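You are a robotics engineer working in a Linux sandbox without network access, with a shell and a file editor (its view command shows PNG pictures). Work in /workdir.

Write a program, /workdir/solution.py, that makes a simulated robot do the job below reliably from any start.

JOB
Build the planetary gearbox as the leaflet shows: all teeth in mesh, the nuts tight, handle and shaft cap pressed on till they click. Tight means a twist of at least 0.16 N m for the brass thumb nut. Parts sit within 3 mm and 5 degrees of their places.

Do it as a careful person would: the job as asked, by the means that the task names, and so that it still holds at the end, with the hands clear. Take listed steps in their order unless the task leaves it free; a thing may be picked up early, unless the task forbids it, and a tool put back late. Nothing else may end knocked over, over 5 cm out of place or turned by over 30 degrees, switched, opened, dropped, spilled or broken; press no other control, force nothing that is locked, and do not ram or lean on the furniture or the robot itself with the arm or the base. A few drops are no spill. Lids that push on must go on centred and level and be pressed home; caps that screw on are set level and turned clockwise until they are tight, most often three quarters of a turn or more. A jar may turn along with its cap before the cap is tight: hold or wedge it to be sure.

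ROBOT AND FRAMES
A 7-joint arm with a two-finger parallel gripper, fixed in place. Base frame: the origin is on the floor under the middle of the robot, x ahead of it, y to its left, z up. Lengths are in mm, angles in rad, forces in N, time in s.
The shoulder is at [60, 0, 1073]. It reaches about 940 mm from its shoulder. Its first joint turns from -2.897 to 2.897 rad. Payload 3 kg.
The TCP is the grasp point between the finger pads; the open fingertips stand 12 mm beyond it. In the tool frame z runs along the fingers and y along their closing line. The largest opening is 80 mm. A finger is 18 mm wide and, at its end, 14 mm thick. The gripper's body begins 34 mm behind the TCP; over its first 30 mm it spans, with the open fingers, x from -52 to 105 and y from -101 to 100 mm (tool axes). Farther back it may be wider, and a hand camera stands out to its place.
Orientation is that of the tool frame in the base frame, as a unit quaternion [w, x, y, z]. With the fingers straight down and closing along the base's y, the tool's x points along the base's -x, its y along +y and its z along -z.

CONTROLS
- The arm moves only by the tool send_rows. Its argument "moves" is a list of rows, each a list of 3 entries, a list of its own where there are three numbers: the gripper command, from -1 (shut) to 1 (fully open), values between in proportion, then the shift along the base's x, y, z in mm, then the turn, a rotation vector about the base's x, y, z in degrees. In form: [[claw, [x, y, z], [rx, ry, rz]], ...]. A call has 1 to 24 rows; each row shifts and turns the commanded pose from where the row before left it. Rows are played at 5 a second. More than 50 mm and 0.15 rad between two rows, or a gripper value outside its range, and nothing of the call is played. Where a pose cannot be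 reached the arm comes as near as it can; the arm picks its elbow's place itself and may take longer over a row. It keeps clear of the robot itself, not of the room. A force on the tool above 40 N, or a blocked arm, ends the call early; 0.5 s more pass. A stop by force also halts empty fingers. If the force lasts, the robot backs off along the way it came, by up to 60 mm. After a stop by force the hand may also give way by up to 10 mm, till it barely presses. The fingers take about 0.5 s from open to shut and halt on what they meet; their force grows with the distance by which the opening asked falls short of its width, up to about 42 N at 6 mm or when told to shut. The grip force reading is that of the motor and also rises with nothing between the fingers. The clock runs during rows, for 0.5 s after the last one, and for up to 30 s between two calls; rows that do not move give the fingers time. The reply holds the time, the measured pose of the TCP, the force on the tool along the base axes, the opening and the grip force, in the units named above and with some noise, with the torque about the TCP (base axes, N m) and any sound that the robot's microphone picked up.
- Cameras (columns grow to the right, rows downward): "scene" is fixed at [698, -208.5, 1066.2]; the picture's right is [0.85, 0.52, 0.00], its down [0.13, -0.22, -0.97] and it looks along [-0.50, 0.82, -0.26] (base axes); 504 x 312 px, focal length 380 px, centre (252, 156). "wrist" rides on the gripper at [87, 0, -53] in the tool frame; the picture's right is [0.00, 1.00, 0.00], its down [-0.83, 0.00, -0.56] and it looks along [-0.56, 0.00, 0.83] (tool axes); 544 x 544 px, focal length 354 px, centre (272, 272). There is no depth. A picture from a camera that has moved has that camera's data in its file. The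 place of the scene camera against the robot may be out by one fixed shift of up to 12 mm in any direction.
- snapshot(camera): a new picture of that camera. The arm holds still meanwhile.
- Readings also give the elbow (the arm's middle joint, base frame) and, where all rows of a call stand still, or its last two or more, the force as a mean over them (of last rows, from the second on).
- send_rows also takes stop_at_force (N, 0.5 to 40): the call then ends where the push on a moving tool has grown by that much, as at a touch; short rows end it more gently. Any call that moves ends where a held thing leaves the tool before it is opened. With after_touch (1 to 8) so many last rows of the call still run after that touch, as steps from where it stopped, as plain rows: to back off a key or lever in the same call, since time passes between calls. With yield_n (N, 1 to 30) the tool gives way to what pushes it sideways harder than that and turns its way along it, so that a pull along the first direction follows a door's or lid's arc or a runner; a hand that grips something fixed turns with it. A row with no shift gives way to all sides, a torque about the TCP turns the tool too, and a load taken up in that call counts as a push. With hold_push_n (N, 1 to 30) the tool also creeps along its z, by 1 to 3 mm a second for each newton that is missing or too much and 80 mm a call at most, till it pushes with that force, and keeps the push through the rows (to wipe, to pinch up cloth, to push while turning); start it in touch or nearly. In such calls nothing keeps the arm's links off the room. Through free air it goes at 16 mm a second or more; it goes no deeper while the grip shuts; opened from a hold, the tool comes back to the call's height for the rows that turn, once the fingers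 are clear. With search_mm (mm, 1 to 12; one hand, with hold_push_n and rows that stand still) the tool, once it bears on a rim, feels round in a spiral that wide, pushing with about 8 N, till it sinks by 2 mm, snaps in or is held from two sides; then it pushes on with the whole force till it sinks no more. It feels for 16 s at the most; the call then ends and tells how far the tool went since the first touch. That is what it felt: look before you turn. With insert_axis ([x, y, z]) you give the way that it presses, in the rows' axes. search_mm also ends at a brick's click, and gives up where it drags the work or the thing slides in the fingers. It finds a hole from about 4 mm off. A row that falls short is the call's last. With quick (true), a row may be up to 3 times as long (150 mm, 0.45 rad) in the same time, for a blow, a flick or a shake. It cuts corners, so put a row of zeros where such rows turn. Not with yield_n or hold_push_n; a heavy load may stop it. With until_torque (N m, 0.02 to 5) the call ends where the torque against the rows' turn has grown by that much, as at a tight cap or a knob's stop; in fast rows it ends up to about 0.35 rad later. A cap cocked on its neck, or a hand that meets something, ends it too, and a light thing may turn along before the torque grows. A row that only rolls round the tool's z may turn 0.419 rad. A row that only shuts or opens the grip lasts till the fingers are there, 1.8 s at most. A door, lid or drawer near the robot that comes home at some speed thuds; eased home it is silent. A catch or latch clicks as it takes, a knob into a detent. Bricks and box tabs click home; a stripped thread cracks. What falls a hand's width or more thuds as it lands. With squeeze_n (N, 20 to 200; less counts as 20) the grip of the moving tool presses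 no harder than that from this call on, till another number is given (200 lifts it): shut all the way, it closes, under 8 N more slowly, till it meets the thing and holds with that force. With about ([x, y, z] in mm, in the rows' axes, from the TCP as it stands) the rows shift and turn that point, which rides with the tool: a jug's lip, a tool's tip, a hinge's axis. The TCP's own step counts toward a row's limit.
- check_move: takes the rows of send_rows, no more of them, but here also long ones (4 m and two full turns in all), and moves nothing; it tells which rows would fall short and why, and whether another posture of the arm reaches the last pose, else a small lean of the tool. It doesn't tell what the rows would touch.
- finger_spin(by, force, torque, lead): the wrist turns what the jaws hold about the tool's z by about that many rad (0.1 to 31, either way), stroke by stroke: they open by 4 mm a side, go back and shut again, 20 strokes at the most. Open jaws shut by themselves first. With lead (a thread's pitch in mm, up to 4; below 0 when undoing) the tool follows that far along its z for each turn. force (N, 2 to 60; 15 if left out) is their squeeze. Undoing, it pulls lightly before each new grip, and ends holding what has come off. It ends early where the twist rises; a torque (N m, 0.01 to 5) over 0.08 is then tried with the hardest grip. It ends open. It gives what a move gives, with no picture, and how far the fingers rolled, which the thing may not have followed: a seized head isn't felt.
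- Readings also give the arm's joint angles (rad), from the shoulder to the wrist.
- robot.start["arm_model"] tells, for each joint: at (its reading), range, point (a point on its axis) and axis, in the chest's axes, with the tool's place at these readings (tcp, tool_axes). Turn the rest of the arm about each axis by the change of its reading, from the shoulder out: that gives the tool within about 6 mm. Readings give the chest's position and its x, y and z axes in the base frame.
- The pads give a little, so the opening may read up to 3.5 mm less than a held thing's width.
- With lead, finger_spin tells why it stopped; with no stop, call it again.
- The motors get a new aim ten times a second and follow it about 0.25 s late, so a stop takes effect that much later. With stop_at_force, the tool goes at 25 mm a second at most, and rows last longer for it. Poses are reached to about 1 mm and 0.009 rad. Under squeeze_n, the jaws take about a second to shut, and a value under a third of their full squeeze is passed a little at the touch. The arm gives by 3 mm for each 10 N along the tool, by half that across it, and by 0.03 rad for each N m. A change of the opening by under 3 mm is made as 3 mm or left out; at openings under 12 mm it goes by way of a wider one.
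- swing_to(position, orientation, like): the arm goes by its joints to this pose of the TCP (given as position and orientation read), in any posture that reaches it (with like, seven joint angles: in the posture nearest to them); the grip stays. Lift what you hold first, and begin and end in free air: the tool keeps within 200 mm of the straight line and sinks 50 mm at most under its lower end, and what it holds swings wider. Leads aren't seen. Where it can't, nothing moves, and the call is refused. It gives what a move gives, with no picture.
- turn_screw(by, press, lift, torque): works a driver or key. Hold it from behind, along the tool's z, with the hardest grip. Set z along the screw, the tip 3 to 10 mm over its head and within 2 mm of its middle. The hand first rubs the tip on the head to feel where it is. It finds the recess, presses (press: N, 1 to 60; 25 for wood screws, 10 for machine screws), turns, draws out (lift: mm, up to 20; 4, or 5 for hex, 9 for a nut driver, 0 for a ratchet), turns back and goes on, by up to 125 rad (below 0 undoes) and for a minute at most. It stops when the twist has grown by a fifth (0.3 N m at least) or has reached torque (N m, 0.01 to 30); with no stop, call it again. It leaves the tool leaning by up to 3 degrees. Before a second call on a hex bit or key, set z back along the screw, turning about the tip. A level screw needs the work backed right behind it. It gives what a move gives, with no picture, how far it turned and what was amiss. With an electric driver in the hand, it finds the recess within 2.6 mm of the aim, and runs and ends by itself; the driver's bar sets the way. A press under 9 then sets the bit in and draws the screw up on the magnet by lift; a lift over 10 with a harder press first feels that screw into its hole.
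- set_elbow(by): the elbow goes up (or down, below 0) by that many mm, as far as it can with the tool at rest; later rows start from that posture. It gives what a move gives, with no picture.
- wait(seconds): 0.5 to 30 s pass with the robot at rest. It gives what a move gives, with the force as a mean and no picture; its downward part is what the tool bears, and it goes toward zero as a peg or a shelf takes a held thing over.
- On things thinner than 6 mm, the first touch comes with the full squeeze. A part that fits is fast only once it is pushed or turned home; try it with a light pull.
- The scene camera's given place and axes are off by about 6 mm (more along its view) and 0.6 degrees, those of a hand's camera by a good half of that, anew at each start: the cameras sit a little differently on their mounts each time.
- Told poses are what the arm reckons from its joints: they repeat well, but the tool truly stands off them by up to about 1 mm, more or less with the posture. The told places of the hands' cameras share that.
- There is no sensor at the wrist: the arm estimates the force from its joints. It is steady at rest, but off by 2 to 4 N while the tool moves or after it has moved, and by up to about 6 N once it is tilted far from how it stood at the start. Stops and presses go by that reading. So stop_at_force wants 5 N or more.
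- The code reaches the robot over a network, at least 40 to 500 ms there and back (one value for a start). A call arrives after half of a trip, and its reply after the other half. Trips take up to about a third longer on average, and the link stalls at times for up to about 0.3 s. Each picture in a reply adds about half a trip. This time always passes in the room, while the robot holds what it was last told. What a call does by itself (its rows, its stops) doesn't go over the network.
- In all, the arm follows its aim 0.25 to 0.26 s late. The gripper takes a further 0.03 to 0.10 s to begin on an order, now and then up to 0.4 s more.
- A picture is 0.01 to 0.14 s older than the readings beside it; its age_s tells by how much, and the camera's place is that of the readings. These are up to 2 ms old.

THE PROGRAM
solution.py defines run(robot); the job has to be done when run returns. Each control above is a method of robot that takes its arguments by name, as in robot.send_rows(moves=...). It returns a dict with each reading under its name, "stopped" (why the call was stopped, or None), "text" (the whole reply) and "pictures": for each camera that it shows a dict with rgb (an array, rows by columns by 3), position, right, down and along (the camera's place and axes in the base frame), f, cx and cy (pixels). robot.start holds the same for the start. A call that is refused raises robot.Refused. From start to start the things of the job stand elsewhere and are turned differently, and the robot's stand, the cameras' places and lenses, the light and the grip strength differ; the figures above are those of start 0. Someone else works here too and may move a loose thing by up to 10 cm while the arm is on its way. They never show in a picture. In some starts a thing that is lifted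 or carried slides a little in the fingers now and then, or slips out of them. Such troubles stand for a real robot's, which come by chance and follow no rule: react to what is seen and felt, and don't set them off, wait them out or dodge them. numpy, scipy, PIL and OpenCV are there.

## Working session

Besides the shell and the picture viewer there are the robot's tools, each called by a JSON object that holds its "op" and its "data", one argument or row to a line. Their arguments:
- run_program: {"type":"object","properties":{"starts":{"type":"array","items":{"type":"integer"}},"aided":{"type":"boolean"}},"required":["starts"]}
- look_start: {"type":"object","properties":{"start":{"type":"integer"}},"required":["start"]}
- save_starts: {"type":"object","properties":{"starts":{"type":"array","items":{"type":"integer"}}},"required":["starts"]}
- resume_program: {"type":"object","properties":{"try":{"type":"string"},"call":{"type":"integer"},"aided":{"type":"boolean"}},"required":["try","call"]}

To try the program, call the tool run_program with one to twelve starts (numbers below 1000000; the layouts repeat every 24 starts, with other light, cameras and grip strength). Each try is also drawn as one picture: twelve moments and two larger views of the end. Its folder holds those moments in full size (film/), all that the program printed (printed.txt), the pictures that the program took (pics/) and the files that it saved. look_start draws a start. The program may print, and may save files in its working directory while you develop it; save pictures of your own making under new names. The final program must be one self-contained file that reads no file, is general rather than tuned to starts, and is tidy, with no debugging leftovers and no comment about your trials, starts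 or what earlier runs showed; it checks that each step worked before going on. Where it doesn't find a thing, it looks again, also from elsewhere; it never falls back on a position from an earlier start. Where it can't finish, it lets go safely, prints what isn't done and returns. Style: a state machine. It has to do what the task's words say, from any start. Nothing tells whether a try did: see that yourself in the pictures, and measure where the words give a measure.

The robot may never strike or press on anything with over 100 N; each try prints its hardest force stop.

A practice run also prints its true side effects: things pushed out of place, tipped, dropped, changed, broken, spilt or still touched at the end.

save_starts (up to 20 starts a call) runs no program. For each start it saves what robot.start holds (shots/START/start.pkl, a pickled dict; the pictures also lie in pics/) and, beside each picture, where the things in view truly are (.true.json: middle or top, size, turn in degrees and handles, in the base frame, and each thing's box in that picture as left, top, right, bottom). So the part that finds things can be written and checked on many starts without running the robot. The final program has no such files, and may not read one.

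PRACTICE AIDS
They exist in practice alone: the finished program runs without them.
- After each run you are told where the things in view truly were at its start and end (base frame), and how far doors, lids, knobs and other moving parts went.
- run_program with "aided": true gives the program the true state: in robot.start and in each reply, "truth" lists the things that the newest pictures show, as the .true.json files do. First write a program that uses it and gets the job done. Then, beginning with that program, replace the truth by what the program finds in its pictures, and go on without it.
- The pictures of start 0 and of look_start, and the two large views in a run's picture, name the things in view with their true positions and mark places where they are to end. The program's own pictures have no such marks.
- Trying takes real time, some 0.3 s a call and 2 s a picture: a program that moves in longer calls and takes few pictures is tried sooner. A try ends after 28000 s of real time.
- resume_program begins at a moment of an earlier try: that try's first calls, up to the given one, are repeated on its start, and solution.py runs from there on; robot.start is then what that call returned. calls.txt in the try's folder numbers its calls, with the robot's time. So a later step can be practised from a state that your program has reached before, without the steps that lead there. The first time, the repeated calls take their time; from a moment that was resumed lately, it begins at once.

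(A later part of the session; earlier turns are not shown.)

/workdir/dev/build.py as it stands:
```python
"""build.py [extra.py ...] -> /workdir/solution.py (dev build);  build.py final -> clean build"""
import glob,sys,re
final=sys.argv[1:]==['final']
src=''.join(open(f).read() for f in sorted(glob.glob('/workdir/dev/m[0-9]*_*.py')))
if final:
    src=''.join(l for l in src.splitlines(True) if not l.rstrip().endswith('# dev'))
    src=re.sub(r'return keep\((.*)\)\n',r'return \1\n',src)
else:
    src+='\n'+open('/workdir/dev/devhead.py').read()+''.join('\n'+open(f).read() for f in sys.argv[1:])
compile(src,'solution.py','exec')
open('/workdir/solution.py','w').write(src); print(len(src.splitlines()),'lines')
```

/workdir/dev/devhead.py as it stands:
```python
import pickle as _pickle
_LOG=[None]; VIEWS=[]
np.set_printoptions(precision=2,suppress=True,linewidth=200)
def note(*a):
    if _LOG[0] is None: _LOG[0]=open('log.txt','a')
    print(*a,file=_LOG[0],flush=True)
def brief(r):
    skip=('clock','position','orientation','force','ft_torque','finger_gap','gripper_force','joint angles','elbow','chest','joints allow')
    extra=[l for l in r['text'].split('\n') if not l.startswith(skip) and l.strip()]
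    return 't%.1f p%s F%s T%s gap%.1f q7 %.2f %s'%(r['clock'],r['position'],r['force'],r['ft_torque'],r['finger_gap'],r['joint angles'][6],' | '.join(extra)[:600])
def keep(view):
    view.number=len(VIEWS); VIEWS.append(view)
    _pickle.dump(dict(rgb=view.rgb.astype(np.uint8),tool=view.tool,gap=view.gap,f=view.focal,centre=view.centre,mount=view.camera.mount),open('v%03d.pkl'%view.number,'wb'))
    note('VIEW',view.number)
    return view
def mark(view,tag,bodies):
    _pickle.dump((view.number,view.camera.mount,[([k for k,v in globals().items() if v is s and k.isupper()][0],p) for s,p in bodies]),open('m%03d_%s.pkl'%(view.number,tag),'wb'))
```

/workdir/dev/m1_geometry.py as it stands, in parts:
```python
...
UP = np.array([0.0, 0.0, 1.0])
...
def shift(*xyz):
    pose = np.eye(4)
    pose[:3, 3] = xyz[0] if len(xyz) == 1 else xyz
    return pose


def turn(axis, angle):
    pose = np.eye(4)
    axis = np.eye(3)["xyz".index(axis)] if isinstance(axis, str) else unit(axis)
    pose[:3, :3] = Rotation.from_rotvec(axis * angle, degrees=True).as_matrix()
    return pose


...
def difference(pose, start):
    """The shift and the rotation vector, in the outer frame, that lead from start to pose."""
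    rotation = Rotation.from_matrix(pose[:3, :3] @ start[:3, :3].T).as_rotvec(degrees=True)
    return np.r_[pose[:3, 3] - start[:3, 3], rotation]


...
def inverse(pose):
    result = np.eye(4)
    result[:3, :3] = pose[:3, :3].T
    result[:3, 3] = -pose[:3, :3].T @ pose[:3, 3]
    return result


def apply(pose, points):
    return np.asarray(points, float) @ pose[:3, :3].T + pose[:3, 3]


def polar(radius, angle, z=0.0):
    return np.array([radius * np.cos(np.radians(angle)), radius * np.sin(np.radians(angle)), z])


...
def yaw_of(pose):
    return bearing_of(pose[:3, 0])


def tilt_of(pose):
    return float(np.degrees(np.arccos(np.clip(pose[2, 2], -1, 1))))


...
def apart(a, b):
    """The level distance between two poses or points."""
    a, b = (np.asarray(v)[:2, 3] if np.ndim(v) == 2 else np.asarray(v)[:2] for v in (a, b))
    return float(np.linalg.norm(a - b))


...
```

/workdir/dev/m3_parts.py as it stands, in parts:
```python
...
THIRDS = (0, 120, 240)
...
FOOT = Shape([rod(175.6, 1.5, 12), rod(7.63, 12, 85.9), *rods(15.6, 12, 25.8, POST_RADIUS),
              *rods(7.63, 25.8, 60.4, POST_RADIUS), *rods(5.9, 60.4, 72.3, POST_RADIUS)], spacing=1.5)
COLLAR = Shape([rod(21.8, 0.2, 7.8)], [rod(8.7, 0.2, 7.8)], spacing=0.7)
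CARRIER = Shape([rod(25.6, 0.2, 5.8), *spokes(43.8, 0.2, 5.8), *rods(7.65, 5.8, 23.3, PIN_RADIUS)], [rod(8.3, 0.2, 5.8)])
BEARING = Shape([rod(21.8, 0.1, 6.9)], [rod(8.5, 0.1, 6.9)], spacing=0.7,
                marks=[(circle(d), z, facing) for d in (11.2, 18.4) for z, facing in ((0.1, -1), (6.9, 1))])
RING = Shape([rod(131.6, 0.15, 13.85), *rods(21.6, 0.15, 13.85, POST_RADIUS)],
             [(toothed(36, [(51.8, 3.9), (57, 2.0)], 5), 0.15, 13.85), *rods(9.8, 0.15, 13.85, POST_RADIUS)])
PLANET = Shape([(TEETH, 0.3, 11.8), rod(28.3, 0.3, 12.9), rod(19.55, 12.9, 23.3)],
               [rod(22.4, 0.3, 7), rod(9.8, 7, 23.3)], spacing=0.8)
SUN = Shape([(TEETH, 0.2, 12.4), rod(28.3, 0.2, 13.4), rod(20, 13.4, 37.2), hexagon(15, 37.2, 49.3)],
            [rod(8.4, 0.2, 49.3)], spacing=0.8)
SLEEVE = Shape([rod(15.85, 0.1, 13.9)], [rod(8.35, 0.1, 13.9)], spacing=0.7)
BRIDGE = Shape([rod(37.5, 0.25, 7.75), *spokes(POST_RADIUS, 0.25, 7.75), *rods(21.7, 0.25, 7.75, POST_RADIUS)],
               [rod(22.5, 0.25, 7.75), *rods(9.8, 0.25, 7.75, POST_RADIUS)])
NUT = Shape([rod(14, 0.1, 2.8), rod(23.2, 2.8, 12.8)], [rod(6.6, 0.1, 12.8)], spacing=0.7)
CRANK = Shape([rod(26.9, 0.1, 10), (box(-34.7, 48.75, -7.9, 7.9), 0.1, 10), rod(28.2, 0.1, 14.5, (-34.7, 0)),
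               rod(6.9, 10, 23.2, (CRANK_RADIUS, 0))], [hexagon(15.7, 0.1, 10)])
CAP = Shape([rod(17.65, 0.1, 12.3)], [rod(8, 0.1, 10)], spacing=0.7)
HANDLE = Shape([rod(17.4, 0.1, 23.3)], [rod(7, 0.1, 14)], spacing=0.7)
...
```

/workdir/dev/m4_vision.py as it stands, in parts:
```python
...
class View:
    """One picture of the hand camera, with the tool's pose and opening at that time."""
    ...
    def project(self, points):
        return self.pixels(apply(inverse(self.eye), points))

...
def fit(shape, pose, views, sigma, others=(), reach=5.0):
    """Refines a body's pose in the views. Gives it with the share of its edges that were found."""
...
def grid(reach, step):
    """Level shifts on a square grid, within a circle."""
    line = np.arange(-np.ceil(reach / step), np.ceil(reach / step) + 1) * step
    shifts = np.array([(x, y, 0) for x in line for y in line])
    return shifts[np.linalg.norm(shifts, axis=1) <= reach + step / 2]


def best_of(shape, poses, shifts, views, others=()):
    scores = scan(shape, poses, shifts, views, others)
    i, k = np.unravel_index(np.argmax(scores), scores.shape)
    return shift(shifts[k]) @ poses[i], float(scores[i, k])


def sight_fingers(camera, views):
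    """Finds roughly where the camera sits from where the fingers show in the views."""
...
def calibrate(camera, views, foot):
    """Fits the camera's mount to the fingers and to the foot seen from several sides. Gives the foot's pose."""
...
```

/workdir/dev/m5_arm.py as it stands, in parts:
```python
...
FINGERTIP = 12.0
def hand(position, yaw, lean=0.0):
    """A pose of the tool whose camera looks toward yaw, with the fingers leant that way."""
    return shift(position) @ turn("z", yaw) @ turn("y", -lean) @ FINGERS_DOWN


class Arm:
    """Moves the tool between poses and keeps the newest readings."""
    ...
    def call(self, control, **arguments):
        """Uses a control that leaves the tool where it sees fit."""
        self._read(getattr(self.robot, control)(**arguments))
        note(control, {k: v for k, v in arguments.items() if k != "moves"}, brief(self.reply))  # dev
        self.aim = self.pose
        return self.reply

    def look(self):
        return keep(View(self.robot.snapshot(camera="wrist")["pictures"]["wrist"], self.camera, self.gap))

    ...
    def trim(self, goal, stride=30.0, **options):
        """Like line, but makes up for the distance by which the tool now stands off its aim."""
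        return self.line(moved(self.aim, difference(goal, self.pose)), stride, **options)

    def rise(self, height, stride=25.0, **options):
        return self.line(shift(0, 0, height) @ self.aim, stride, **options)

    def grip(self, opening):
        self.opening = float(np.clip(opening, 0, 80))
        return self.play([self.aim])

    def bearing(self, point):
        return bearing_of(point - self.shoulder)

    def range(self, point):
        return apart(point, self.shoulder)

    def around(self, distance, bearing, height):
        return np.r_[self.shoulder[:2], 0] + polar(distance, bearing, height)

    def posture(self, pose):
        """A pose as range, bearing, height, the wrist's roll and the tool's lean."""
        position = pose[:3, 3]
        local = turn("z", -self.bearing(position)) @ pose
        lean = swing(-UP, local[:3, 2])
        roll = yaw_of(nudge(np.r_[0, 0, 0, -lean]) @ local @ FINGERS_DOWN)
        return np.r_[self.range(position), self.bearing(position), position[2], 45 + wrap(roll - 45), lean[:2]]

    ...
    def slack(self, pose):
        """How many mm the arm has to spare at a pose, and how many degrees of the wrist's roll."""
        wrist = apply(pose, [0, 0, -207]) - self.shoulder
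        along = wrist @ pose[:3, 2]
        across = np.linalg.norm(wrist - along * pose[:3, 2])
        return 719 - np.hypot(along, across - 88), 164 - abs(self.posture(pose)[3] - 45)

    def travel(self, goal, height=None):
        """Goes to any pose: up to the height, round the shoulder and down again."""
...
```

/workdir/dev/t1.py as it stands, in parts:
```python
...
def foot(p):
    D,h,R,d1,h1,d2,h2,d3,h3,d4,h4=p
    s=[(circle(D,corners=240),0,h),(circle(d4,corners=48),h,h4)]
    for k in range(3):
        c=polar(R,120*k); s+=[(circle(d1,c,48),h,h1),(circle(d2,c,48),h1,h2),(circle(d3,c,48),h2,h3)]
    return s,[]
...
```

```bash
cd /workdir; grep -E "PROBE|foot" runs/005_start0/log.txt; head -40 runs/005_start0/log.txt | cut -c1-330; grep -n "stop" runs/005_start0/log.txt | cut -c1-400 | sed -n '1,12p'
```

```text
foot [339.88 583.42 739.77] 42.63170356412749 mount [ 3.45  1.48  1.41 -0.18 -0.19 -0.3 ]
PROBE tip 12.632186373733816 [-0.1 -1.8  1.9]
PROBE 0 60 [  0.81  60.46 -33.77] [-1.4 -0.5  2.2] stopped in row 7: the force on the tool changed by as much as was asked; the commanded pose now lies on the row's line, as far along as the tool got
PROBE 18 60 [ 17.68  59.94 -34.22] [ 0.1 -1.5  1. ] stopped in row 7: the force on the tool changed by as much as was asked; the commanded pose now lies on the row's line, as far along as the tool got
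PROBE 24 60 [ 24.6   60.16 -46.75] [-1.1 -1.   0.3] None
PROBE 28 60 [ 28.21  60.22 -46.63] [-1.5 -0.2  0. ] None
PROBE 32 60 [ 32.24  60.25 -46.5 ] [0.2 0.5 1.2] None
PROBE 37 60 [ 36.97  59.96 -46.87] [-0.1 -0.7  1.8] None
PROBE -18 60 [-17.9   60.25 -34.53] [-0.5  0.1  1.4] stopped in row 6: the force on the tool changed by as much as was asked; the commanded pose now lies on the row's line, as far along as the tool got
PROBE -24 60 [-23.8   60.5  -45.73] [ 0.3 -1.6  1.7] None
PROBE -28 60 [-27.79  59.83 -46.15] [-0.7 -0.5  0.6] None
PROBE -32 60 [-31.94  60.51 -46.07] [-0.3 -1.2  0.3] None
PROBE -37 60 [-36.68  60.51 -45.8 ] [-1.8 -0.8  1.4] None
PROBE -46 60 [-45.45  60.76 -46.34] [-0.9 -0.1  2. ] None
PROBE 24 0 [ 23.79   0.49 -46.15] [-0.4  0.2  0.8] None
PROBE 28 0 [ 27.81   0.24 -45.83] [ 0.  -0.7  1.1] None
PROBE 32 0 [ 32.04  -0.09 -45.2 ] [-0.3 -2.   0.2] None
PROBE 36 0 [ 35.73   0.03 -45.58] [-0.2 -1.6  1.1] None
PROBE -24 0 [-24.22   0.22 -45.69] [ 0.1 -1.2  0.2] None
PROBE -28 0 [-28.38   0.27 -44.69] [ 0.  -1.   2.2] None
PROBE -32 0 [-31.75   0.29 -44.57] [ 0.  -2.7  3.1] None
PROBE -36 0 [-36.02   0.15 -44.36] [0.4 0.2 1.8] stopped in row 10: the force on the tool changed by as much as was asked; the commanded pose now lies on the row's line, as far along as the tool got
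PROBE -46 0 [-46.22   0.04 -44.39] [ 0.  -1.9  1.1] stopped in row 10: the force on the tool passed its limit at 40 N (the readings are from after the stop); the commanded pose is now the measured one
PROBE 0 95 [  0.86  95.98 -34.27] [-0.7 -2.5  1.2] stopped in row 7: the force on the tool changed by as much as was asked; the commanded pose now lies on the row's line, as far along as the tool got
PROBE 0 106 [ -0.33 104.5  -46.85] [-0.7  0.6  0.6] None
send_rows {} t0.8 p[32.4, 432.1, 1073.2] F[0.0, 0.0, 0.1] T[0.0, 0.0, 0.0] gap80.1 q7 1.45 mean force: [0.0, 0.0, 0.01]
   miss [0.1 0.  0.  0.  0.  0. ]
send_rows {} t3.9 p[336.1, 573.6, 900.3] F[0.2, -0.4, 1.1] T[-0.09, -0.01, -0.03] gap80.1 q7 1.19 
   miss [-0.43  0.39 -0.3   0.24 -0.22 -0.01]
VIEW 0
send_rows {} t5.6 p[335.5, 573.3, 900.1] F[0.1, -1.5, 0.8] T[0.02, 0.0, -0.01] gap29.8 q7 1.19 mean force: [0.12, -1.56, 0.8]
   miss [ 0.17  0.69 -0.1   0.12 -0.11  0.1 ]
send_rows {} t7.9 p[335.2, 574.1, 900.4] F[0.6, 0.5, 0.5] T[-0.19, -0.09, -0.15] gap29.8 q7 0.22 
   miss [ 0.47 -0.11 -0.4   0.04  0.16 -0.08]
VIEW 1
send_rows {} t9.3 p[335.5, 573.9, 900.3] F[0.7, 0.1, 0.4] T[-0.16, -0.06, -0.17] gap49.8 q7 0.23 mean force: [0.64, 0.11, 0.43]
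   miss [ 0.17  0.09 -0.3   0.1   0.06  0.18]
send_rows {} t12.0 p[335.7, 574.1, 900.0] F[-0.5, -0.7, -0.4] T[-0.07, -0.12, -0.02] gap49.8 q7 -0.90 
   miss [-0.03 -0.11  0.    0.09  0.21 -0.01]
VIEW 2
send_rows {} t13.4 p[335.7, 574.3, 900.0] F[-0.6, -0.7, -0.6] T[-0.07, -0.12, -0.02] gap79.7 q7 -0.89 mean force: [-0.54, -0.67, -0.52]
   miss [-0.03 -0.31  0.    0.09  0.21  0.14]
send_rows {} t16.4 p[335.6, 574.2, 900.3] F[0.3, -1.4, 0.7] T[0.08, 0.02, -0.13] gap79.7 q7 -2.18 
   miss [ 0.07 -0.21 -0.3   0.    0.   -0.1 ]
VIEW 3
foot [339.88 583.42 739.77] 42.63170356412749 mount [ 3.45  1.48  1.41 -0.18 -0.19 -0.3 ]
send_rows {} t19.0 p[335.4, 574.2, 900.2] F[0.2, -1.5, 0.9] T[0.07, 0.01, -0.13] gap0.0 q7 -2.18 mean force: [0.16, -1.41, 0.91]
   miss [ 0.27 -0.21 -0.2   0.    0.    0.16]
send_rows {} t24.1 p[339.6, 583.9, 847.7] F[-0.8, -1.7, 0.2] T[0.11, -0.13, -0.03] gap0.0 q7 0.25 
   miss [ 0.43 -0.36  0.07  0.07  0.32 -0.05]
send_rows {'stop_at_force': 6} t27.6 p[338.9, 584.1, 838.4] F[-0.1, -1.8, 1.9] T[0.08, -0.04, 0.07] gap0.0 q7 0.25 stopped in row 14: the force on the tool changed by as much as was asked; the commanded pose now lies on the row's line, as far along as the tool got
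   miss [ 1.13 -0.56 -4.63  0.07  0.32 -0.05]
PROBE tip 12.632186373733816 [-0.1 -1.8  1.9]
send_rows {} t28.7 p[339.0, 583.9, 868.3] F[-0.3, -1.3, -0.9] T[0.11, -0.03, -0.24] gap0.0 q7 0.24 
   miss [-0.1  0.2  0.1  0.   0.   0. ]
send_rows {} t29.8 p[339.0, 584.0, 868.2] F[-0.3, -1.3, -0.7] T[0.11, -0.03, -0.25] gap29.9 q7 0.24 mean force: [-0.28, -1.26, -0.81]
   miss [-0.1  0.1  0.2  0.   0.   0. ]
send_rows {} t31.7 p[381.1, 539.3, 796.9] F[-0.6, 0.0, 1.1] T[-0.17, -0.09, 0.03] gap29.9 q7 0.51 
   miss [-0.44  0.1   0.87 -0.34 -0.38  0.07]
send_rows {'stop_at_force': 6} t33.7 p[381.2, 539.8, 791.3] F[-1.4, -0.5, 2.2] T[-0.04, -0.08, 0.09] gap29.9 q7 0.51 stopped in row 7: the force on the tool changed by as much as was asked; the commanded pose now lies on the row's line, as far along as the tool got
   miss [ -0.54  -0.4  -11.53  -0.41  -0.53   0.07]
PROBE 0 60 [  0.81  60.46 -33.77] [-1.4 -0.5  2.2] stopped in row 7: the force on the tool changed by as much as was asked; the commanded pose now lies on the row's line, as far along as the tool got
send_rows {} t34.6 p[381.2, 539.4, 800.6] F[0.1, 0.3, -0.2] T[-0.05, 0.0, -0.05] gap29.9 q7 0.51 
   miss [ 0.    0.4   0.7   0.17  0.19 -0.  ]
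send_rows {} t36.4 p[393.8, 551.1, 798.1] F[-0.5, -1.5, 0.7] T[-0.01, -0.13, -0.06] gap29.9 q7 0.51 
26:send_rows {'stop_at_force': 6} t27.6 p[338.9, 584.1, 838.4] F[-0.1, -1.8, 1.9] T[0.08, -0.04, 0.07] gap0.0 q7 0.25 stopped in row 14: the force on the tool changed by as much as was asked; the commanded pose now lies on the row's line, as far along as the tool got
35:send_rows {'stop_at_force': 6} t33.7 p[381.2, 539.8, 791.3] F[-1.4, -0.5, 2.2] T[-0.04, -0.08, 0.09] gap29.9 q7 0.51 stopped in row 7: the force on the tool changed by as much as was asked; the commanded pose now lies on the row's line, as far along as the tool got
37:PROBE 0 60 [  0.81  60.46 -33.77] [-1.4 -0.5  2.2] stopped in row 7: the force on the tool changed by as much as was asked; the commanded pose now lies on the row's line, as far along as the tool got
42:send_rows {'stop_at_force': 6} t38.5 p[393.9, 551.8, 791.6] F[0.1, -1.5, 1.0] T[0.04, -0.07, -0.14] gap29.9 q7 0.50 stopped in row 7: the force on the tool changed by as much as was asked; the commanded pose now lies on the row's line, as far along as the tool got
44:PROBE 18 60 [ 17.68  59.94 -34.22] [ 0.1 -1.5  1. ] stopped in row 7: the force on the tool changed by as much as was asked; the commanded pose now lies on the row's line, as far along as the tool got
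49:send_rows {'stop_at_force': 6} t43.8 p[398.9, 555.2, 779.5] F[-1.1, -1.0, 0.3] T[-0.01, -0.1, 0.13] gap29.9 q7 0.51 
56:send_rows {'stop_at_force': 6} t49.1 p[401.6, 557.6, 779.6] F[-1.5, -0.2, 0.0] T[0.06, -0.07, -0.04] gap29.9 q7 0.50 
63:send_rows {'stop_at_force': 6} t54.4 p[404.6, 560.3, 779.7] F[0.2, 0.5, 1.2] T[-0.16, 0.05, 0.07] gap29.9 q7 0.50 
70:send_rows {'stop_at_force': 6} t59.7 p[407.9, 563.7, 779.3] F[-0.1, -0.7, 1.8] T[-0.06, 0.03, 0.04] gap29.9 q7 0.49 
77:send_rows {'stop_at_force': 6} t64.5 p[367.6, 526.9, 791.5] F[-0.5, 0.1, 1.4] T[-0.06, -0.09, -0.04] gap29.9 q7 0.53 stopped in row 6: the force on the tool changed by as much as was asked; the commanded pose now lies on the row's line, as far along as the tool got
79:PROBE -18 60 [-17.9   60.25 -34.53] [-0.5  0.1  1.4] stopped in row 6: the force on the tool changed by as much as was asked; the commanded pose now lies on the row's line, as far along as the tool got
84:send_rows {'stop_at_force': 6} t69.8 p[363.2, 522.6, 780.3] F[0.3, -1.6, 1.7] T[0.06, 0.09, 0.14] gap29.9 q7 0.54 
```

```bash
cd /workdir
cat > dev/m6_plan.py <<'EOF'


# ----------------------------------------------------------------------------------------------
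# Planning: where the hand can take a part and let go of it.
# ----------------------------------------------------------------------------------------------

def hand_boxes(opening):
    """The hand as boxes in the tool frame, each from its low corner to its high one."""
    half = opening / 2
    boxes = [[(-20.5, -101, -48), (20.5, 101, -34)], [(-33, -102, -140), (33, 102, -48)],
             [(-53, -30, -140), (-30, 30, -43)], [(70, -18, -140), (112, 18, -37)], [(0, -18, -140), (70, 18, -62)]]
    for width, thickness, z0, z1 in ((9, 14, -6, FINGERTIP), (10.5, 22, -18, -6), (10.5, 32, -34, -18)):
        boxes += [[(-width, half, z0), (width, half + thickness, z1)], [(-width, -half - thickness, z0), (width, -half, z1)]]
    return np.array(boxes, float)


def clearance(tool, opening, points, floor):
    """How far the hand stays from the points, and all of it but the fingers from the floor."""
    boxes = hand_boxes(opening)
    local = apply(inverse(tool), points)
    local = local[(np.abs(local[:, 1]) < 125) & (np.abs(local[:, 0] - 30) < 105) & (local[:, 2] < 35)]
    nearest = 20.0
    for low, high in boxes if len(local) else ():
        nearest = min(nearest, np.maximum(low - local, local - high).max(1).min())
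    corners = np.array([corner for low, high in boxes[:5] for corner in itertools.product(*zip(low, high))])
    return min(nearest, apply(tool, corners)[:, 2].min() - floor)


def cloud(bodies):
    return np.vstack([np.zeros((0, 3))] + [apply(pose, np.vstack([s.skin[::2], s.point[s.sharp][::2]])) for s, pose in bodies])
EOF
cat > dev/x2.py <<'EOF'
NAMES={'thrust collar':COLLAR,'planet carrier':CARRIER,'planet bearing':BEARING,'ring gear':RING,'planet gear':PLANET,'sun gear':SUN,'spacer sleeve':SLEEVE,'gearbox bridge':BRIDGE,'brass thumb nut':NUT,'gearbox crank':CRANK,'shaft cap':CAP,'crank handle':HANDLE}
def rnd(tip,w): return [((0,0,tip),y,w) for y in range(0,360,15)]
GRIPS={COLLAR:rnd(1.5,22),BEARING:rnd(1,22),PLANET:rnd(14.5,20),SUN:rnd(26,20),SLEEVE:rnd(3,16),NUT:rnd(3.5,24),CAP:rnd(3,18),HANDLE:rnd(8,18),
 CARRIER:[(polar(27,a,1),a+f,16) for a in THIRDS for f in (0,180)],
 BRIDGE:[(polar(r,a,0.5),a+f,16) for r in (31,) for a in THIRDS for f in (0,180)],
 RING:[(polar(58.6,a+b,2),a+b+f,14.5) for a in THIRDS for b in range(25,100,10) for f in (90,-90)],
 CRANK:[((0,0,1.5),f,27) for f in (0,180)]}
PERIOD={CARRIER:120,RING:120,BRIDGE:120,PLANET:30,SUN:60,CRANK:360}
class X:
    def __init__(s,robot):
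        s.arm=Arm(robot); s.robot=robot; s.things=[]; s.built=[]
    def see(s):
        r=s.robot.snapshot(camera='wrist')
        for t in r['truth']:
            if t['name'] in NAMES and not any(u['name']==t['name'] and apart(u['centre'],t['centre'])<8 for u in s.things): s.things.append(t)
        return keep(View(r['pictures']['wrist'],s.arm.camera,s.arm.gap))
    def start(s):
        arm=s.arm
        tr=[t for t in s.robot.start['truth'] if t['name']=='gearbox foot'][0]
        F=shift(tr['centre'][0],tr['centre'][1],740)@turn('z',tr['yaw']+90)
        az,r=arm.bearing(F[:3,3]),arm.range(F[:3,3]); views=[]
        for y,g in ((150,80),(70,50),(-60,30),(0,80)):
            arm.grip(g); arm.travel(hand(arm.around(r-10,az,900),az+y)); views.append(arm.look())
        sight_fingers(arm.camera,views); s.foot=calibrate(arm.camera,views,F)
        sv=[]
        for rr,da in ((r-110,-40),(r-110,-20),(r-20,-15),(r+30,15),(r+60,32),(r-60,40),(r-80,22)):
            arm.travel(hand(arm.around(rr,az+da,930),az+da,10)); sv.append(s.see())
        s.parts=[]
        for t in s.things:
            S=NAMES[t['name']]; c=t['centre']; P=shift(c[0],c[1],t['foot_top_z'][0])
            vs=sorted(sv,key=lambda v:np.linalg.norm(v.project(P[:3,3])-272))[:2]
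            per=PERIOD.get(S,0)
            poses=[P@turn('z',a) for a in (np.arange(0,per,min(5,150/S.radius)) if per else [0])]
            if t['tilt']>5:
                poses=[shift(c)@turn(polar(1,d),t['tilt'])@turn('z',a)@shift(0,0,-11.7) for d in range(0,360,30) for a in range(0,30,6)]
            P,q=best_of(S,poses,grid(24 if S in(CARRIER,BRIDGE,RING,CRANK) else 3,1.2),vs)
            tl=3 if t['tilt']>5 else .05
            P,q2=fit(S,P,vs,[2,2,.7,tl,tl,3],reach=3)
            note('PART',t['name'],c,t['tilt'],P[:3,3],round(yaw_of(P)),round(q,2),round(q2,2))
            s.parts.append([S,P])
    def bodies(s): return [(FOOT,s.foot)]+[(S,s.foot@P) for S,P in s.built]
    def placings(s,S,seat,G,width,entry):
        arm=s.arm; pts=cloud(s.bodies()); out=[]
        per={SUN:30,CRANK:360}.get(S,PERIOD.get(S,15))
        for a in range(0,360,per):
            P=seat@turn('z',a); T=s.foot@P@inverse(G); sl,ro=arm.slack(shift(0,0,entry)@T); sl=min(sl,arm.slack(T)[0])
            if sl<2 or ro<15: continue
            for h in np.arange(0,max(entry-8,1),2.):
                if clearance(shift(0,0,h)@T,width+7,pts,748)>(0.9 if S in(PLANET,CRANK,NUT,BEARING,BRIDGE,CAP,CARRIER) else 1.5):
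                    out.append((h+0.05*abs(arm.posture(T)[3])+max(0,15-sl)*.5,P,h)); break
        return sorted(out,key=lambda o:o[0])
    def plan(s,part,seat,entry):
        arm=s.arm; S,P=part; pts=cloud([(a,b) for a,b in s.parts if b is not P]+s.bodies()); c=[]
        for tip,yaw,w in GRIPS[S]:
            for lean in (0,) if S is NUT else (0,8,-8,15,-15,22,-22,-30):
                g=shift(0,0,9*abs(np.sin(np.radians(lean))))@hand(tip,yaw,lean)@shift(0,0,-12); T=P@g
                sl,ro=arm.slack(T); sl=min(sl,arm.slack(shift(0,0,60)@T)[0])
                if sl<4 or ro<15: continue
                cl=clearance(T,w+14,pts,748)
                if cl<2: continue
                c.append((0.3*abs(lean)+max(0,12-cl)+0.03*abs(arm.posture(T)[3])+max(0,15-sl)*.7,g,w,lean))
        c.sort(key=lambda o:o[0]); best=None
        for cost,g,w,lean in c[:14 if S in (RING,CARRIER,BRIDGE,CRANK) else 2]:
            p=s.placings(S,seat,inverse(g),w,entry)
            if p and (best is None or cost+p[0][0]<best[0]): best=(cost+p[0][0],g,w,lean,p[0][2])
        note('PLAN',len(c),best[0],best[2:],arm.posture(P@best[1]))
        return best[1],best[2]
    def pick(s,S,seat,entry):
        arm=s.arm; part=[p for p in s.parts if p[0] is S][0]; g,w=s.plan(part,seat,entry); P=part[1]
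        others=[(a,b) for a,b in s.parts if b is not P and apart(b,P)<140]
        tl=3 if tilt_of(P)>5 else .3
        arm.opening=min(80,w+30); arm.travel(shift(0,0,50)@P@g,875); v1=arm.look()
        P1,q=fit(S,P,[v1],[2,2,.5,tl,tl,3 if S in PERIOD else .01],others,reach=7); note('HOVER',difference(P1,P),q)
        arm.opening=w+14; arm.trim(shift(0,0,22)@P1@g); arm.trim(P1@g,4,stop_at_force=8); v2=arm.look()
        P2,q=fit(S,P1,[v1,v2],[2,2,2,tl,tl,3 if S in PERIOD else .01],others,reach=5); note('DOWN',difference(P2,P1),q,'off',difference(P2@g,arm.pose)); mark(v2,'down',[(S,P2)])
        if np.linalg.norm(difference(P2@g,arm.pose)[:3])>1: arm.trim(P2@g)
        before=arm.pose; G=inverse(arm.pose)@P2
        arm.grip(0); note('GRIP',arm.gap,arm.reply['gripper_force'],'moved',difference(arm.pose,before))
        G=shift(0,-apply(G,g[:3,3])[1],0)@G
        arm.rise(25,5); s.parts=[p for p in s.parts if p is not part]
        return G,w
    def place(s,S,seat,entry,G,w,force=8):
        arm=s.arm; _,P,h=s.placings(S,seat,G,w,entry)[0]; note('PLACE release',h)
        arm.travel(shift(0,0,entry+7)@s.foot@P@inverse(G),740+100+(inverse(G)[2,3]))
        v=arm.look(); held=v.tool@G
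        F,q=fit(FOOT,s.foot,[v],[1,1,.4,.05,.05,.3],s.bodies()[1:]+[(S,held)],reach=5); note('FOOT',difference(F,s.foot),q); s.foot=F
        H,q=fit(S,held,[v],[1,1,.3,1,1,2 if S in PERIOD else .01],s.bodies(),reach=7); G2=inverse(v.tool)@H; note('HELD (tool axes)',difference(G2,G),q); G=G2
        mark(v,'hover',s.bodies()+[(S,H)])
        T=s.foot@P@inverse(G)
        arm.trim(shift(0,0,entry+4)@T); arm.trim(shift(0,0,entry+2)@T); note('ALIGNED',difference(shift(0,0,entry+2)@T,arm.pose))
        arm.trim(shift(0,0,entry-6)@T,1.5,stop_at_force=force); left=difference(arm.pose,T); note('ENTER',left,'entry',entry,arm.force)
        if arm.reply['stopped'] and left[2]>entry-3 and S not in(NUT,):
            v=arm.look(); mark(v,'rim',s.bodies()+[(S,v.tool@G)])
            arm.call('send_rows',moves=[[-1,[0,0,0],[0,0,0]]]*4,hold_push_n=8,search_mm=3,insert_axis=[0,0,-1]); left=difference(arm.pose,T); note('SEARCHED',left)
        if left[2]>h+.5 and S is not NUT:
            arm.rise(h-left[2]-(1 if h==0 else 0),3,stop_at_force=12 if S not in (CAP,HANDLE) else 35); note('DESCENDED',difference(arm.pose,T),arm.force)
        if S is NUT:
            for k in range(4):
                r=arm.call('finger_spin',by=25,force=15,torque=0.25,lead=1.0); note('SPUN',difference(arm.pose,T),r['text'])
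                if r['stopped']: break
            arm.opening=arm.gap
        else: arm.grip(w+7)
        arm.rise(max(30,entry-h+10),10); arm.grip(70); v=arm.look()
        Q=s.foot@P; sg=[1,1,1,1,1,3 if S in PERIOD else .01]
        Q0,_=best_of(S,[Q@turn('z',a) for a in (range(-12,13,3) if S in PERIOD else [0])],np.outer(np.arange(-3,h+12,1.),UP),[v],s.bodies())
        Q,q=fit(S,Q0,[v],sg,s.bodies(),reach=3); note('SEATED',difference(Q,s.foot@P),q); mark(v,'after',s.bodies()+[(S,Q)])
        if S in PERIOD: P=P@turn('z',difference(Q,s.foot@P)[5])
        s.built.append((S,P)); return P
    def do(s,S,seat,entry):
        note('=========',[k for k,v in NAMES.items() if v is S][0],s.arm.reply['clock'])
        return s.place(S,seat,entry,*s.pick(S,seat,entry))
def run(robot):
    x=X(robot); x.start()
    x.do(COLLAR,shift(0,0,12),74)
    C=x.do(CARRIER,shift(0,0,20)@turn('z',60),66); phi=yaw_of(C)
    for a in THIRDS: x.do(BEARING,shift(polar(36,phi+a,26)),18)
    x.do(RING,shift(0,0,26),47)
    for a in THIRDS: x.do(PLANET,shift(polar(36,phi+a,26))@turn('z',15-2*phi),18)
    U=x.do(SUN,shift(0,0,26)@turn('z',4*phi),60)
    for a in THIRDS: x.do(SLEEVE,shift(polar(74,a,40)),33)
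    x.do(BRIDGE,shift(0,0,54),22)
    for a in THIRDS: x.do(NUT,shift(polar(74,a,62)),11)
    K=x.do(CRANK,shift(0,0,63.5)@turn('z',yaw_of(U)+60*round((-90-yaw_of(U))/60)),12)
    x.do(CAP,shift(0,0,76),10)
    x.do(HANDLE,K@shift(40,0,10),14)
    x.arm.rise(60); x.arm.look()
EOF
python dev/build.py dev/x2.py
```

```text
801 lines
```

{"op": "run_program", "data": {
  "starts": [0],
  "aided": true
}}

```text
start 0: the program crashed; ended at 1018 s after 344 calls; force stops 0; side effects: none; picture: runs/006_start0/film.png
truly, at the start (base frame, mm): gearbox foot middle [340.0, 583.0, 783.0], turned -47.0 degrees; thrust collar middle [166.0, 706.0, 752.0], turned 135.0 degrees; planet carrier middle [249.0, 755.0, 760.0], turned -18.0 degrees; ring gear middle [111.0, 844.0, 755.0], turned -43.0 degrees; planet gear middle [-84.0, 781.0, 756.0], turned -99.0 degrees; planet gear middle [23.0, 661.0, 760.0], turned 8.0 degrees; planet bearing middle [76.0, 709.0, 755.0], turned -43.0 degrees; planet gear middle [74.0, 593.0, 760.0], turned 55.0 degrees; sun gear middle [497.0, 483.0, 773.0], turned -101.0 degrees; gearbox bridge middle [581.0, 397.0, 758.0], turned -45.0 degrees; spacer sleeve middle [374.0, 324.0, 755.0], turned -79.0 degrees; spacer sleeve middle [382.0, 375.0, 755.0], turned 143.0 degrees; spacer sleeve middle [473.0, 374.0, 755.0], turned -48.0 degrees; gearbox crank middle [509.0, 287.0, 760.0], turned -45.0 degrees; brass thumb nut middle [328.0, 392.0, 754.0], turned 154.0 degrees; brass thumb nut middle [467.0, 211.0, 754.0], turned 121.0 degrees
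truly, at the end (base frame, mm): gearbox foot middle [339.0, 583.0, 783.0], turned -47.0 degrees; planet carrier middle [334.0, 578.0, 772.0], turned -48.0 degrees; ring gear middle [112.0, 843.0, 755.0], turned -44.0 degrees; planet gear middle [370.0, 574.0, 792.0], turned -89.0 degrees; planet bearing middle [292.0, 610.0, 755.0], turned -173.0 degrees; planet gear middle [333.0, 619.0, 776.0], turned -33.0 degrees; planet gear middle [267.0, 576.0, 764.0], turned 42.0 degrees; sun gear middle [340.0, 583.0, 790.0], turned -82.0 degrees; gearbox bridge middle [353.0, 596.0, 791.0], turned -47.0 degrees; spacer sleeve middle [400.0, 439.0, 755.0], turned -121.0 degrees; spacer sleeve middle [269.0, 604.0, 773.0], turned -174.0 degrees; spacer sleeve middle [397.0, 350.0, 755.0], turned -47.0 degrees; gearbox crank middle [337.0, 587.0, 823.0], turned -85.0 degrees; brass thumb nut middle [393.0, 634.0, 808.0], turned 153.0 degrees; brass thumb nut middle [269.0, 604.0, 808.0], turned 165.0 degrees; brass thumb nut middle [357.0, 511.0, 808.0], turned 124.0 degrees
Traceback (most recent call last):
  File "solution.py", line 799, in run
    x.do(CAP,shift(0,0,76),10)
    ~~~~^^^^^^^^^^^^^^^^^^^^^^
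  File "solution.py", line 786, in do
    return s.place(S,seat,entry,*s.pick(S,seat,entry))
                                 ~~~~~~^^^^^^^^^^^^^^
  File "solution.py", line 744, in pick
    arm=s.arm; part=[p for p in s.parts if p[0] is S][0]; g,w=s.plan(part,seat,entry); P=part[1]
                    ~~~~~~~~~~~~~~~~~~~~~~~~~~~~~~~~~^^^
IndexError: list index out of range
```

```bash
cd /workdir; grep -vE "^(send_rows|   miss|VIEW)" runs/006_start0/log.txt | cut -c1-200 | head -150
```

```text
PART thrust collar [166.0, 706.0, 752.0] 0 [165.76 706.01 747.24] 0 0.86 0.87
PART planet carrier [249.0, 755.0, 760.0] 0 [251.29 762.51 747.5 ] 11 0.73 0.76
PART ring gear [111.0, 844.0, 755.0] 0 [104.27 837.11 747.75] 46 0.53 0.69
PART planet gear [-84.0, 781.0, 756.0] 14 [-82.44 780.17 745.09] 21 0.55 0.6
PART planet gear [23.0, 661.0, 760.0] 0 [ 22.46 660.41 748.62] 9 0.6 0.63
PART planet gear [74.0, 593.0, 760.0] 0 [ 73.09 593.32 748.38] 25 0.59 0.58
PART sun gear [497.0, 483.0, 773.0] 0 [497.02 482.98 747.64] 19 0.7 0.69
PART gearbox bridge [581.0, 397.0, 758.0] 0 [567.61 383.8  753.54] 45 0.81 0.76
PART spacer sleeve [374.0, 324.0, 755.0] 0 [370.4 324.  748. ] 0 0.0 0.0
PART spacer sleeve [382.0, 375.0, 755.0] 0 [381.58 374.67 747.43] 1 0.72 0.57
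PART spacer sleeve [473.0, 374.0, 755.0] 0 [472.74 373.85 747.58] 0 0.74 0.73
PART gearbox crank [509.0, 287.0, 760.0] 0 [508.87 286.8  747.48] -45 0.76 0.73
PART brass thumb nut [328.0, 392.0, 754.0] 0 [327.85 391.44 748.04] 0 0.81 0.81
PART brass thumb nut [467.0, 211.0, 754.0] 0 [466.28 210.38 748.  ] 0 0.87 0.97
PART brass thumb nut [429.0, 303.0, 754.0] 0 [428.9  303.04 747.92] 0 0.76 0.65
PART planet bearing [-4.0, 785.0, 755.0] 0 [ -3.93 784.51 752.99] 0 0.7 0.67
PART planet bearing [36.0, 747.0, 755.0] 0 [ 35.78 746.71 752.69] 0 0.74 0.65
PART planet bearing [76.0, 709.0, 755.0] 0 [ 75.56 709.86 751.52] 0 0.74 0.61
========= thrust collar 40.8
PLAN 143 28.532486885574777 (22, 0, np.float64(28.0)) [713.89  81.48 760.74  -6.63   0.     0.01]
HOVER [ 0.43  0.07 -0.14  0.09 -0.02 -0.  ] 0.7039982984053549
DOWN [-0.02 -0.13  0.18  0.29 -0.07 -0.  ] 0.5369091224484814 off [ 0.05  0.16 -0.51  0.03 -0.2  -0.29]
GRIP 20.7 42.0 moved [-0.1  -0.1  -0.1   0.02  0.16  0.  ]
PLACE release 28.0
FOOT [-0.05  0.16 -0.33  0.    0.02 -0.01] 0.7870490315977375
HELD (tool axes) [-0.48 -0.04  0.15  0.15 -0.81 -0.  ] 0.5409495698822474
ALIGNED [ 0.   -0.4  -0.64 -0.21  0.04  0.33]
ENTER [ 0.7   0.2  68.94 -0.03 -0.3   0.34] entry 74 [1.6 3.3 2. ]
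DESCENDED [ 0.7   0.4  28.04 -0.14 -0.11  0.18] [1.6 1.9 2.5]
SEATED [ 0.24  0.5  -0.59 -0.49  0.39  0.  ] 0.6160929878835341
========= planet carrier 77.7
PLAN 21 11.672376741270789 (16, 8, np.float64(8.0)) [757.55  76.09 761.63  -4.63  -0.64  -7.99]
HOVER [ 0.09 -0.05  0.17  0.16 -0.05  0.01] 0.701109963584648
DOWN [ 0.06 -0.04  0.05 -0.07  0.05  0.08] 0.630593951353456 off [-0.14  0.1  -0.49 -0.11  0.02  0.3 ]
GRIP 14.6 41.9 moved [0.  0.  0.1 0.  0.  0. ]
PLACE release 6.0
FOOT [ 0.11 -0.06  0.14  0.   -0.01  0.01] 0.7160689733529815
HELD (tool axes) [-0.01 -0.15 -0.23  0.04 -0.11  0.35] 0.6231844160502684
ALIGNED [-0.09  0.67 -0.08 -0.06 -0.15  0.05]
ENTER [ 0.69 -0.17 60.48 -0.03 -0.25  0.03] entry 66 [-0.6 -1.2  0.9]
DESCENDED [ 0.69  0.03  6.48  0.03 -0.11  0.04] [-0.6 -2.5  0.4]
SEATED [ 0.05  0.08  0.23  0.34 -0.26 -0.01] 0.8126407748860601
========= planet bearing 104.4
PLAN 89 3.54791936402982 (22, 0, np.float64(0.0)) [787.12  94.66 765.99  10.36  -0.     0.01]
HOVER [ 0.24  1.12 -1.22 -0.44 -0.05 -0.  ] 0.5493375318070084
DOWN [ 0.08 -0.25  0.41 -0.43 -0.05  0.  ] 0.5449735723739887 off [-0.13 -0.22  1.07 -0.49  0.03 -0.1 ]
GRIP 20.7 42.2 moved [0.1 0.  0.  0.  0.  0. ]
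PLACE release 0.0
FOOT [ 0.13  0.17  0.05  0.03  0.01 -0.21] 0.6967548167466642
HELD (tool axes) [ 0.41  0.05  0.16 -0.26  0.51 -0.  ] 0.7067685237151672
ALIGNED [ 0.05 -0.49  0.81  0.09 -0.14  0.07]
ENTER [ 0.95 -0.61 14.19 -0.03 -0.08 -0.07] entry 18 [ 3.4 -2.1  3.5]
DESCENDED [ 3.35 -0.71  8.89  0.13 -0.28 -0.19] [ 0.2 -2.   2.8]
SEATED [ 1.6  -0.05 11.09  0.55 -1.1  -0.  ] 0.5509487240089604
========= planet bearing 131.8
PLAN 125 0.37631453797030506 (22, 0, np.float64(0.0)) [747.1   91.86 765.69  -2.14   0.     0.  ]
HOVER [ 0.25  1.76 -1.65 -0.34 -0.04  0.  ] 0.5078010057898217
DOWN [ 0.33  0.52 -0.52  0.37 -0.08 -0.  ] 0.46266402643020965 off [ 0.73  1.38  1.73  0.44 -0.2  -0.44]
GRIP 20.6 41.9 moved [ 0.4  0.2 -0.4  0.   0.   0. ]
PLACE release 0.0
FOOT [ 0.05 -0.09  0.07  0.02 -0.01  0.26] 0.6861678385543636
HELD (tool axes) [-0.06 -0.11 -0.61 -0.05  0.2  -0.  ] 0.6701950364213283
ALIGNED [-0.35  0.03 -1.01 -0.29  0.26 -0.29]
ENTER [ 0.45  0.67 12.41  0.11  0.18  0.29] entry 18 [-1.3  1.1  2.5]
DESCENDED [-0.05  1.47 10.41  0.34  0.06  0.13] [-1.2 -1.9  2.2]
SEATED [-0.13 -0.12 -0.4   0.97 -0.31  0.  ] 0.24405851166218448
========= planet bearing 158.6
PLAN 146 5.649535757922887 (22, 0, np.float64(0.0)) [710.03  88.74 764.52   1.39  -0.     0.01]
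HOVER [ 0.5   0.86 -0.95 -0.4   0.14 -0.  ] 0.5119656477351338
DOWN [ 0.13  0.3  -0.28  0.25  0.01  0.  ] 0.4700243635619477 off [ 0.52  0.36  0.28  0.33 -0.01  0.29]
GRIP 20.6 40.9 moved [0.2 0.  0.2 0.  0.  0. ]
PLACE release 0.0
FOOT [ 0.08  0.12  0.2  -0.04  0.02 -0.13] 0.6989336264447096
HELD (tool axes) [-0.5   0.04 -0.01 -0.27 -1.91 -0.01] 0.4937490054644157
ALIGNED [-0.82  0.1  -0.36 -0.21 -0.09  0.3 ]
ENTER [ 0.22  0.2  12.06 -0.03  0.09  0.39] entry 18 [-0.3 -1.   1. ]
DESCENDED [-0.88 -0.3  10.46 -0.03  0.09  0.39] [-1.2 -2.1  3.4]
SEATED [-0.2  -0.26 -0.39  0.27  0.54 -0.  ] 0.2056242681193897
========= ring gear 184.7
PLAN 77 17.600125132022413 (14.5, 0, np.float64(14.0)) [779.97  87.39 761.72  84.07   0.01  -0.03]
HOVER [0.02 0.01 0.26 0.1  0.45 0.09] 0.5377995885295782
DOWN [ 0.06  0.02 -0.04 -0.1  -0.07  0.08] 0.46410133814887794 off [ 0.3  -0.14 -0.31  0.   -0.08  0.23]
GRIP 13.4 41.8 moved [0.1 0.  0.2 0.  0.  0. ]
PLACE release 14.0
FOOT [-0.38 -0.39 -0.13  0.01 -0.01  0.11] 0.690776139308955
HELD (tool axes) [-0.08  0.19 -0.4   0.28  0.1  -0.37] 0.14408939554626168
ALIGNED [-0.22 -0.51  0.33 -0.56 -0.19  0.21]
ENTER [ 0.22 -0.79 40.47  0.09 -0.15 -0.21] entry 47 [-0.1 -0.6  1.9]
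DESCENDED [ 0.42 -0.09 14.67 -0.22 -0.03  0.15] [ 0.5 -1.5 -0.1]
SEATED [-0.04 -0.04 -2.37 -0.82 -0.63 12.16] 0.10668218008362566
========= planet gear 212.1
PLAN 31 8.694973981381121 (20, 15, np.float64(2.0)) [794.44 100.62 773.39  -3.71  -8.32  -5.99]
HOVER [ 0.06  0.23 -0.28 -0.39 -0.5   0.22] 0.5094928665150305
DOWN [ 0.2  -0.5   0.02 -1.39 -0.81  0.07] 0.4541150084551854 off [-0.06 -0.39 -0.   -1.24 -0.74  0.28]
GRIP 18.2 41.3 moved [0.  0.1 0.3 0.  0.  0. ]
PLACE release 2.0
FOOT [ 0.23  0.27  0.16 -0.03  0.04 -0.01] 0.5510418350245698
HELD (tool axes) [ 1.23 -0.19 -0.44  0.78  1.28  1.41] 0.38088092534398693
ALIGNED [-1.4  -0.07 -1.12 -0.02  0.13  0.15]
ENTER [ 3.5  -0.83 14.32  0.14 -0.5  -0.37] entry 18 [ 6.3 -0.3  6.2]
DESCENDED [ 4.2   0.27 10.52  0.4  -0.56 -0.3 ] [-1.6 -1.2  1.6]
SEATED [ 0.51 -1.22  9.74 -0.45  0.82 -2.44] 0.22456843531157697
========= planet gear 239.5
PLAN 160 2.583955726658637 (20, 0, np.float64(2.0)) [661.48  93.25 775.12   5.27   0.01  -0.  ]
HOVER [ 0.23  0.28 -0.16  0.16  0.13 -0.12] 0.5359611838776072
DOWN [ 0.05  0.07 -0.18 -0.08  0.24 -0.01] 0.4469154139303339 off [ 0.5   0.23  0.48 -0.01  0.45 -0.21]
GRIP 19.0 41.9 moved [-0.1  -0.1  -0.1   0.31  0.19  0.16]
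PLACE release 2.0
FOOT [-0.2  -0.08 -0.37  0.02 -0.02  0.04] 0.6163833363964863
HELD (tool axes) [-0.14 -0.28  0.14  0.66  1.33  0.87] 0.4381627953382803
ALIGNED [ 0.23 -1.04 -0.27  0.09 -0.17  0.03]
ENTER [-0.53 -0.66 11.37  0.23 -0.18 -0.04] entry 18 [ 0.9 -0.4  1.4]
DESCENDED [-0.53  0.64  4.87  0.45 -0.32  0.06] [-1.9  1.9  4.7]
SEATED [ 0.45  0.31  1.84 -0.63  0.51 -8.54] 0.2349455551997671
========= planet gear 265.0
PLAN 160 2.5137814961993974 (20, 0, np.float64(2.0)) [593.47  88.74 774.88  -4.07   0.    -0.  ]
HOVER [ 0.1   0.06  0.16  0.1  -0.01  0.04] 0.5118305769002656
DOWN [ 0.04  0.16 -0.48 -0.15  0.31 -0.02] 0.42809807187766435 off [ 0.48  0.07 -0.74 -0.13  0.22 -0.21]
GRIP 18.4 41.8 moved [ 0.   -0.2   0.   -0.08  0.08  0.  ]
PLACE release 0.0
FOOT [-0.01  0.04  0.21  0.01  0.   -0.03] 0.6950095841093871
HELD (tool axes) [ 0.59 -0.18 -0.34  0.22  0.21 -0.45] 0.39495902899532237
ALIGNED [-0.09  0.19  0.39  0.01 -0.1   0.37]
ENTER [ 0.19 -0.39 12.21 -0.01  0.1   0.14] entry 18 [-1.1  0.4 -0.5]
DESCENDED [-0.11  0.41  6.21 -0.01  0.1   0.14] [-0.4 -1.4  3.1]
SEATED [-0.21 -0.13  9.38 -0.68 -0.86 -0.6 ] 0.18313616014905393
========= sun gear 289.4
PLAN 153 0.44364631678778954 (20, 0, np.float64(0.0)) [651.34  47.86 785.64   0.9    0.01  -0.01]
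HOVER [-0.15 -0.17  0.44  0.08 -0.06 -0.37] 0.5698159306380918
DOWN [-0.14 -0.18  0.45  0.19 -0.04 -0.07] 0.4781996346546816 off [-0.74 -0.26  0.23 -0.02  0.02  0.05]
GRIP 18.5 42.4 moved [0.   0.1  0.3  0.1  0.05 0.  ]
PLACE release 0.0
FOOT [-0.08 -0.22 -0.12  0.    0.01  0.01] 0.7892045411647991
HELD (tool axes) [ 0.02 -0.25  0.5   0.36  0.16 -0.51] 0.4211685421213063
ALIGNED [-0.05  0.11  0.38 -0.23  0.06  0.12]
ENTER [ 0.25 -0.11 54.52  0.23 -0.06 -0.12] entry 60 [0.  0.4 0.3]
DESCENDED [ 0.25 -0.21 18.12  0.3  -0.15 -0.13] [-0.7 -2.6  4. ]
SEATED [-0.25  0.32 10.68  0.72 -0.96  9.96] 0.2134887324843411
========= spacer sleeve 315.7
PLAN 156 0.6354475369416588 (16, 0, np.float64(0.0)) [448.69  46.23 763.    13.77   0.    -0.  ]
HOVER [ 3.19  0.53 -0.33 -0.    0.11  0.  ] 0.5401300702545452
DOWN [ 0.37  0.2  -0.34  0.28  0.04  0.  ] 0.5225378020566812 off [-0.3   0.56 -1.06  0.24 -0.01  0.25]
GRIP 15.0 41.9 moved [-0.2   0.1   0.1   0.16 -0.04 -0.  ]
PLACE release 0.0
FOOT [ 0.44  0.55  0.2  -0.01  0.   -0.09] 0.7789592907859146
HELD (tool axes) [ 0.16  0.07  0.02  0.01 -0.02  0.  ] 0.017313292833191316
ALIGNED [ 0.17  0.    0.92  0.16  0.02 -0.24]
ENTER [ 0.23  0.1  31.38  0.37 -0.25 -0.27] entry 33 [ 0.  -1.2  6.5]
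DESCENDED [ 0.13 -0.   31.38  0.42 -0.35 -0.27] [-0.4  0.3  2.5]
SEATED [-0.39 -0.45 -3.33  0.02 -0.29  0.  ] 0.12220463760905965
```

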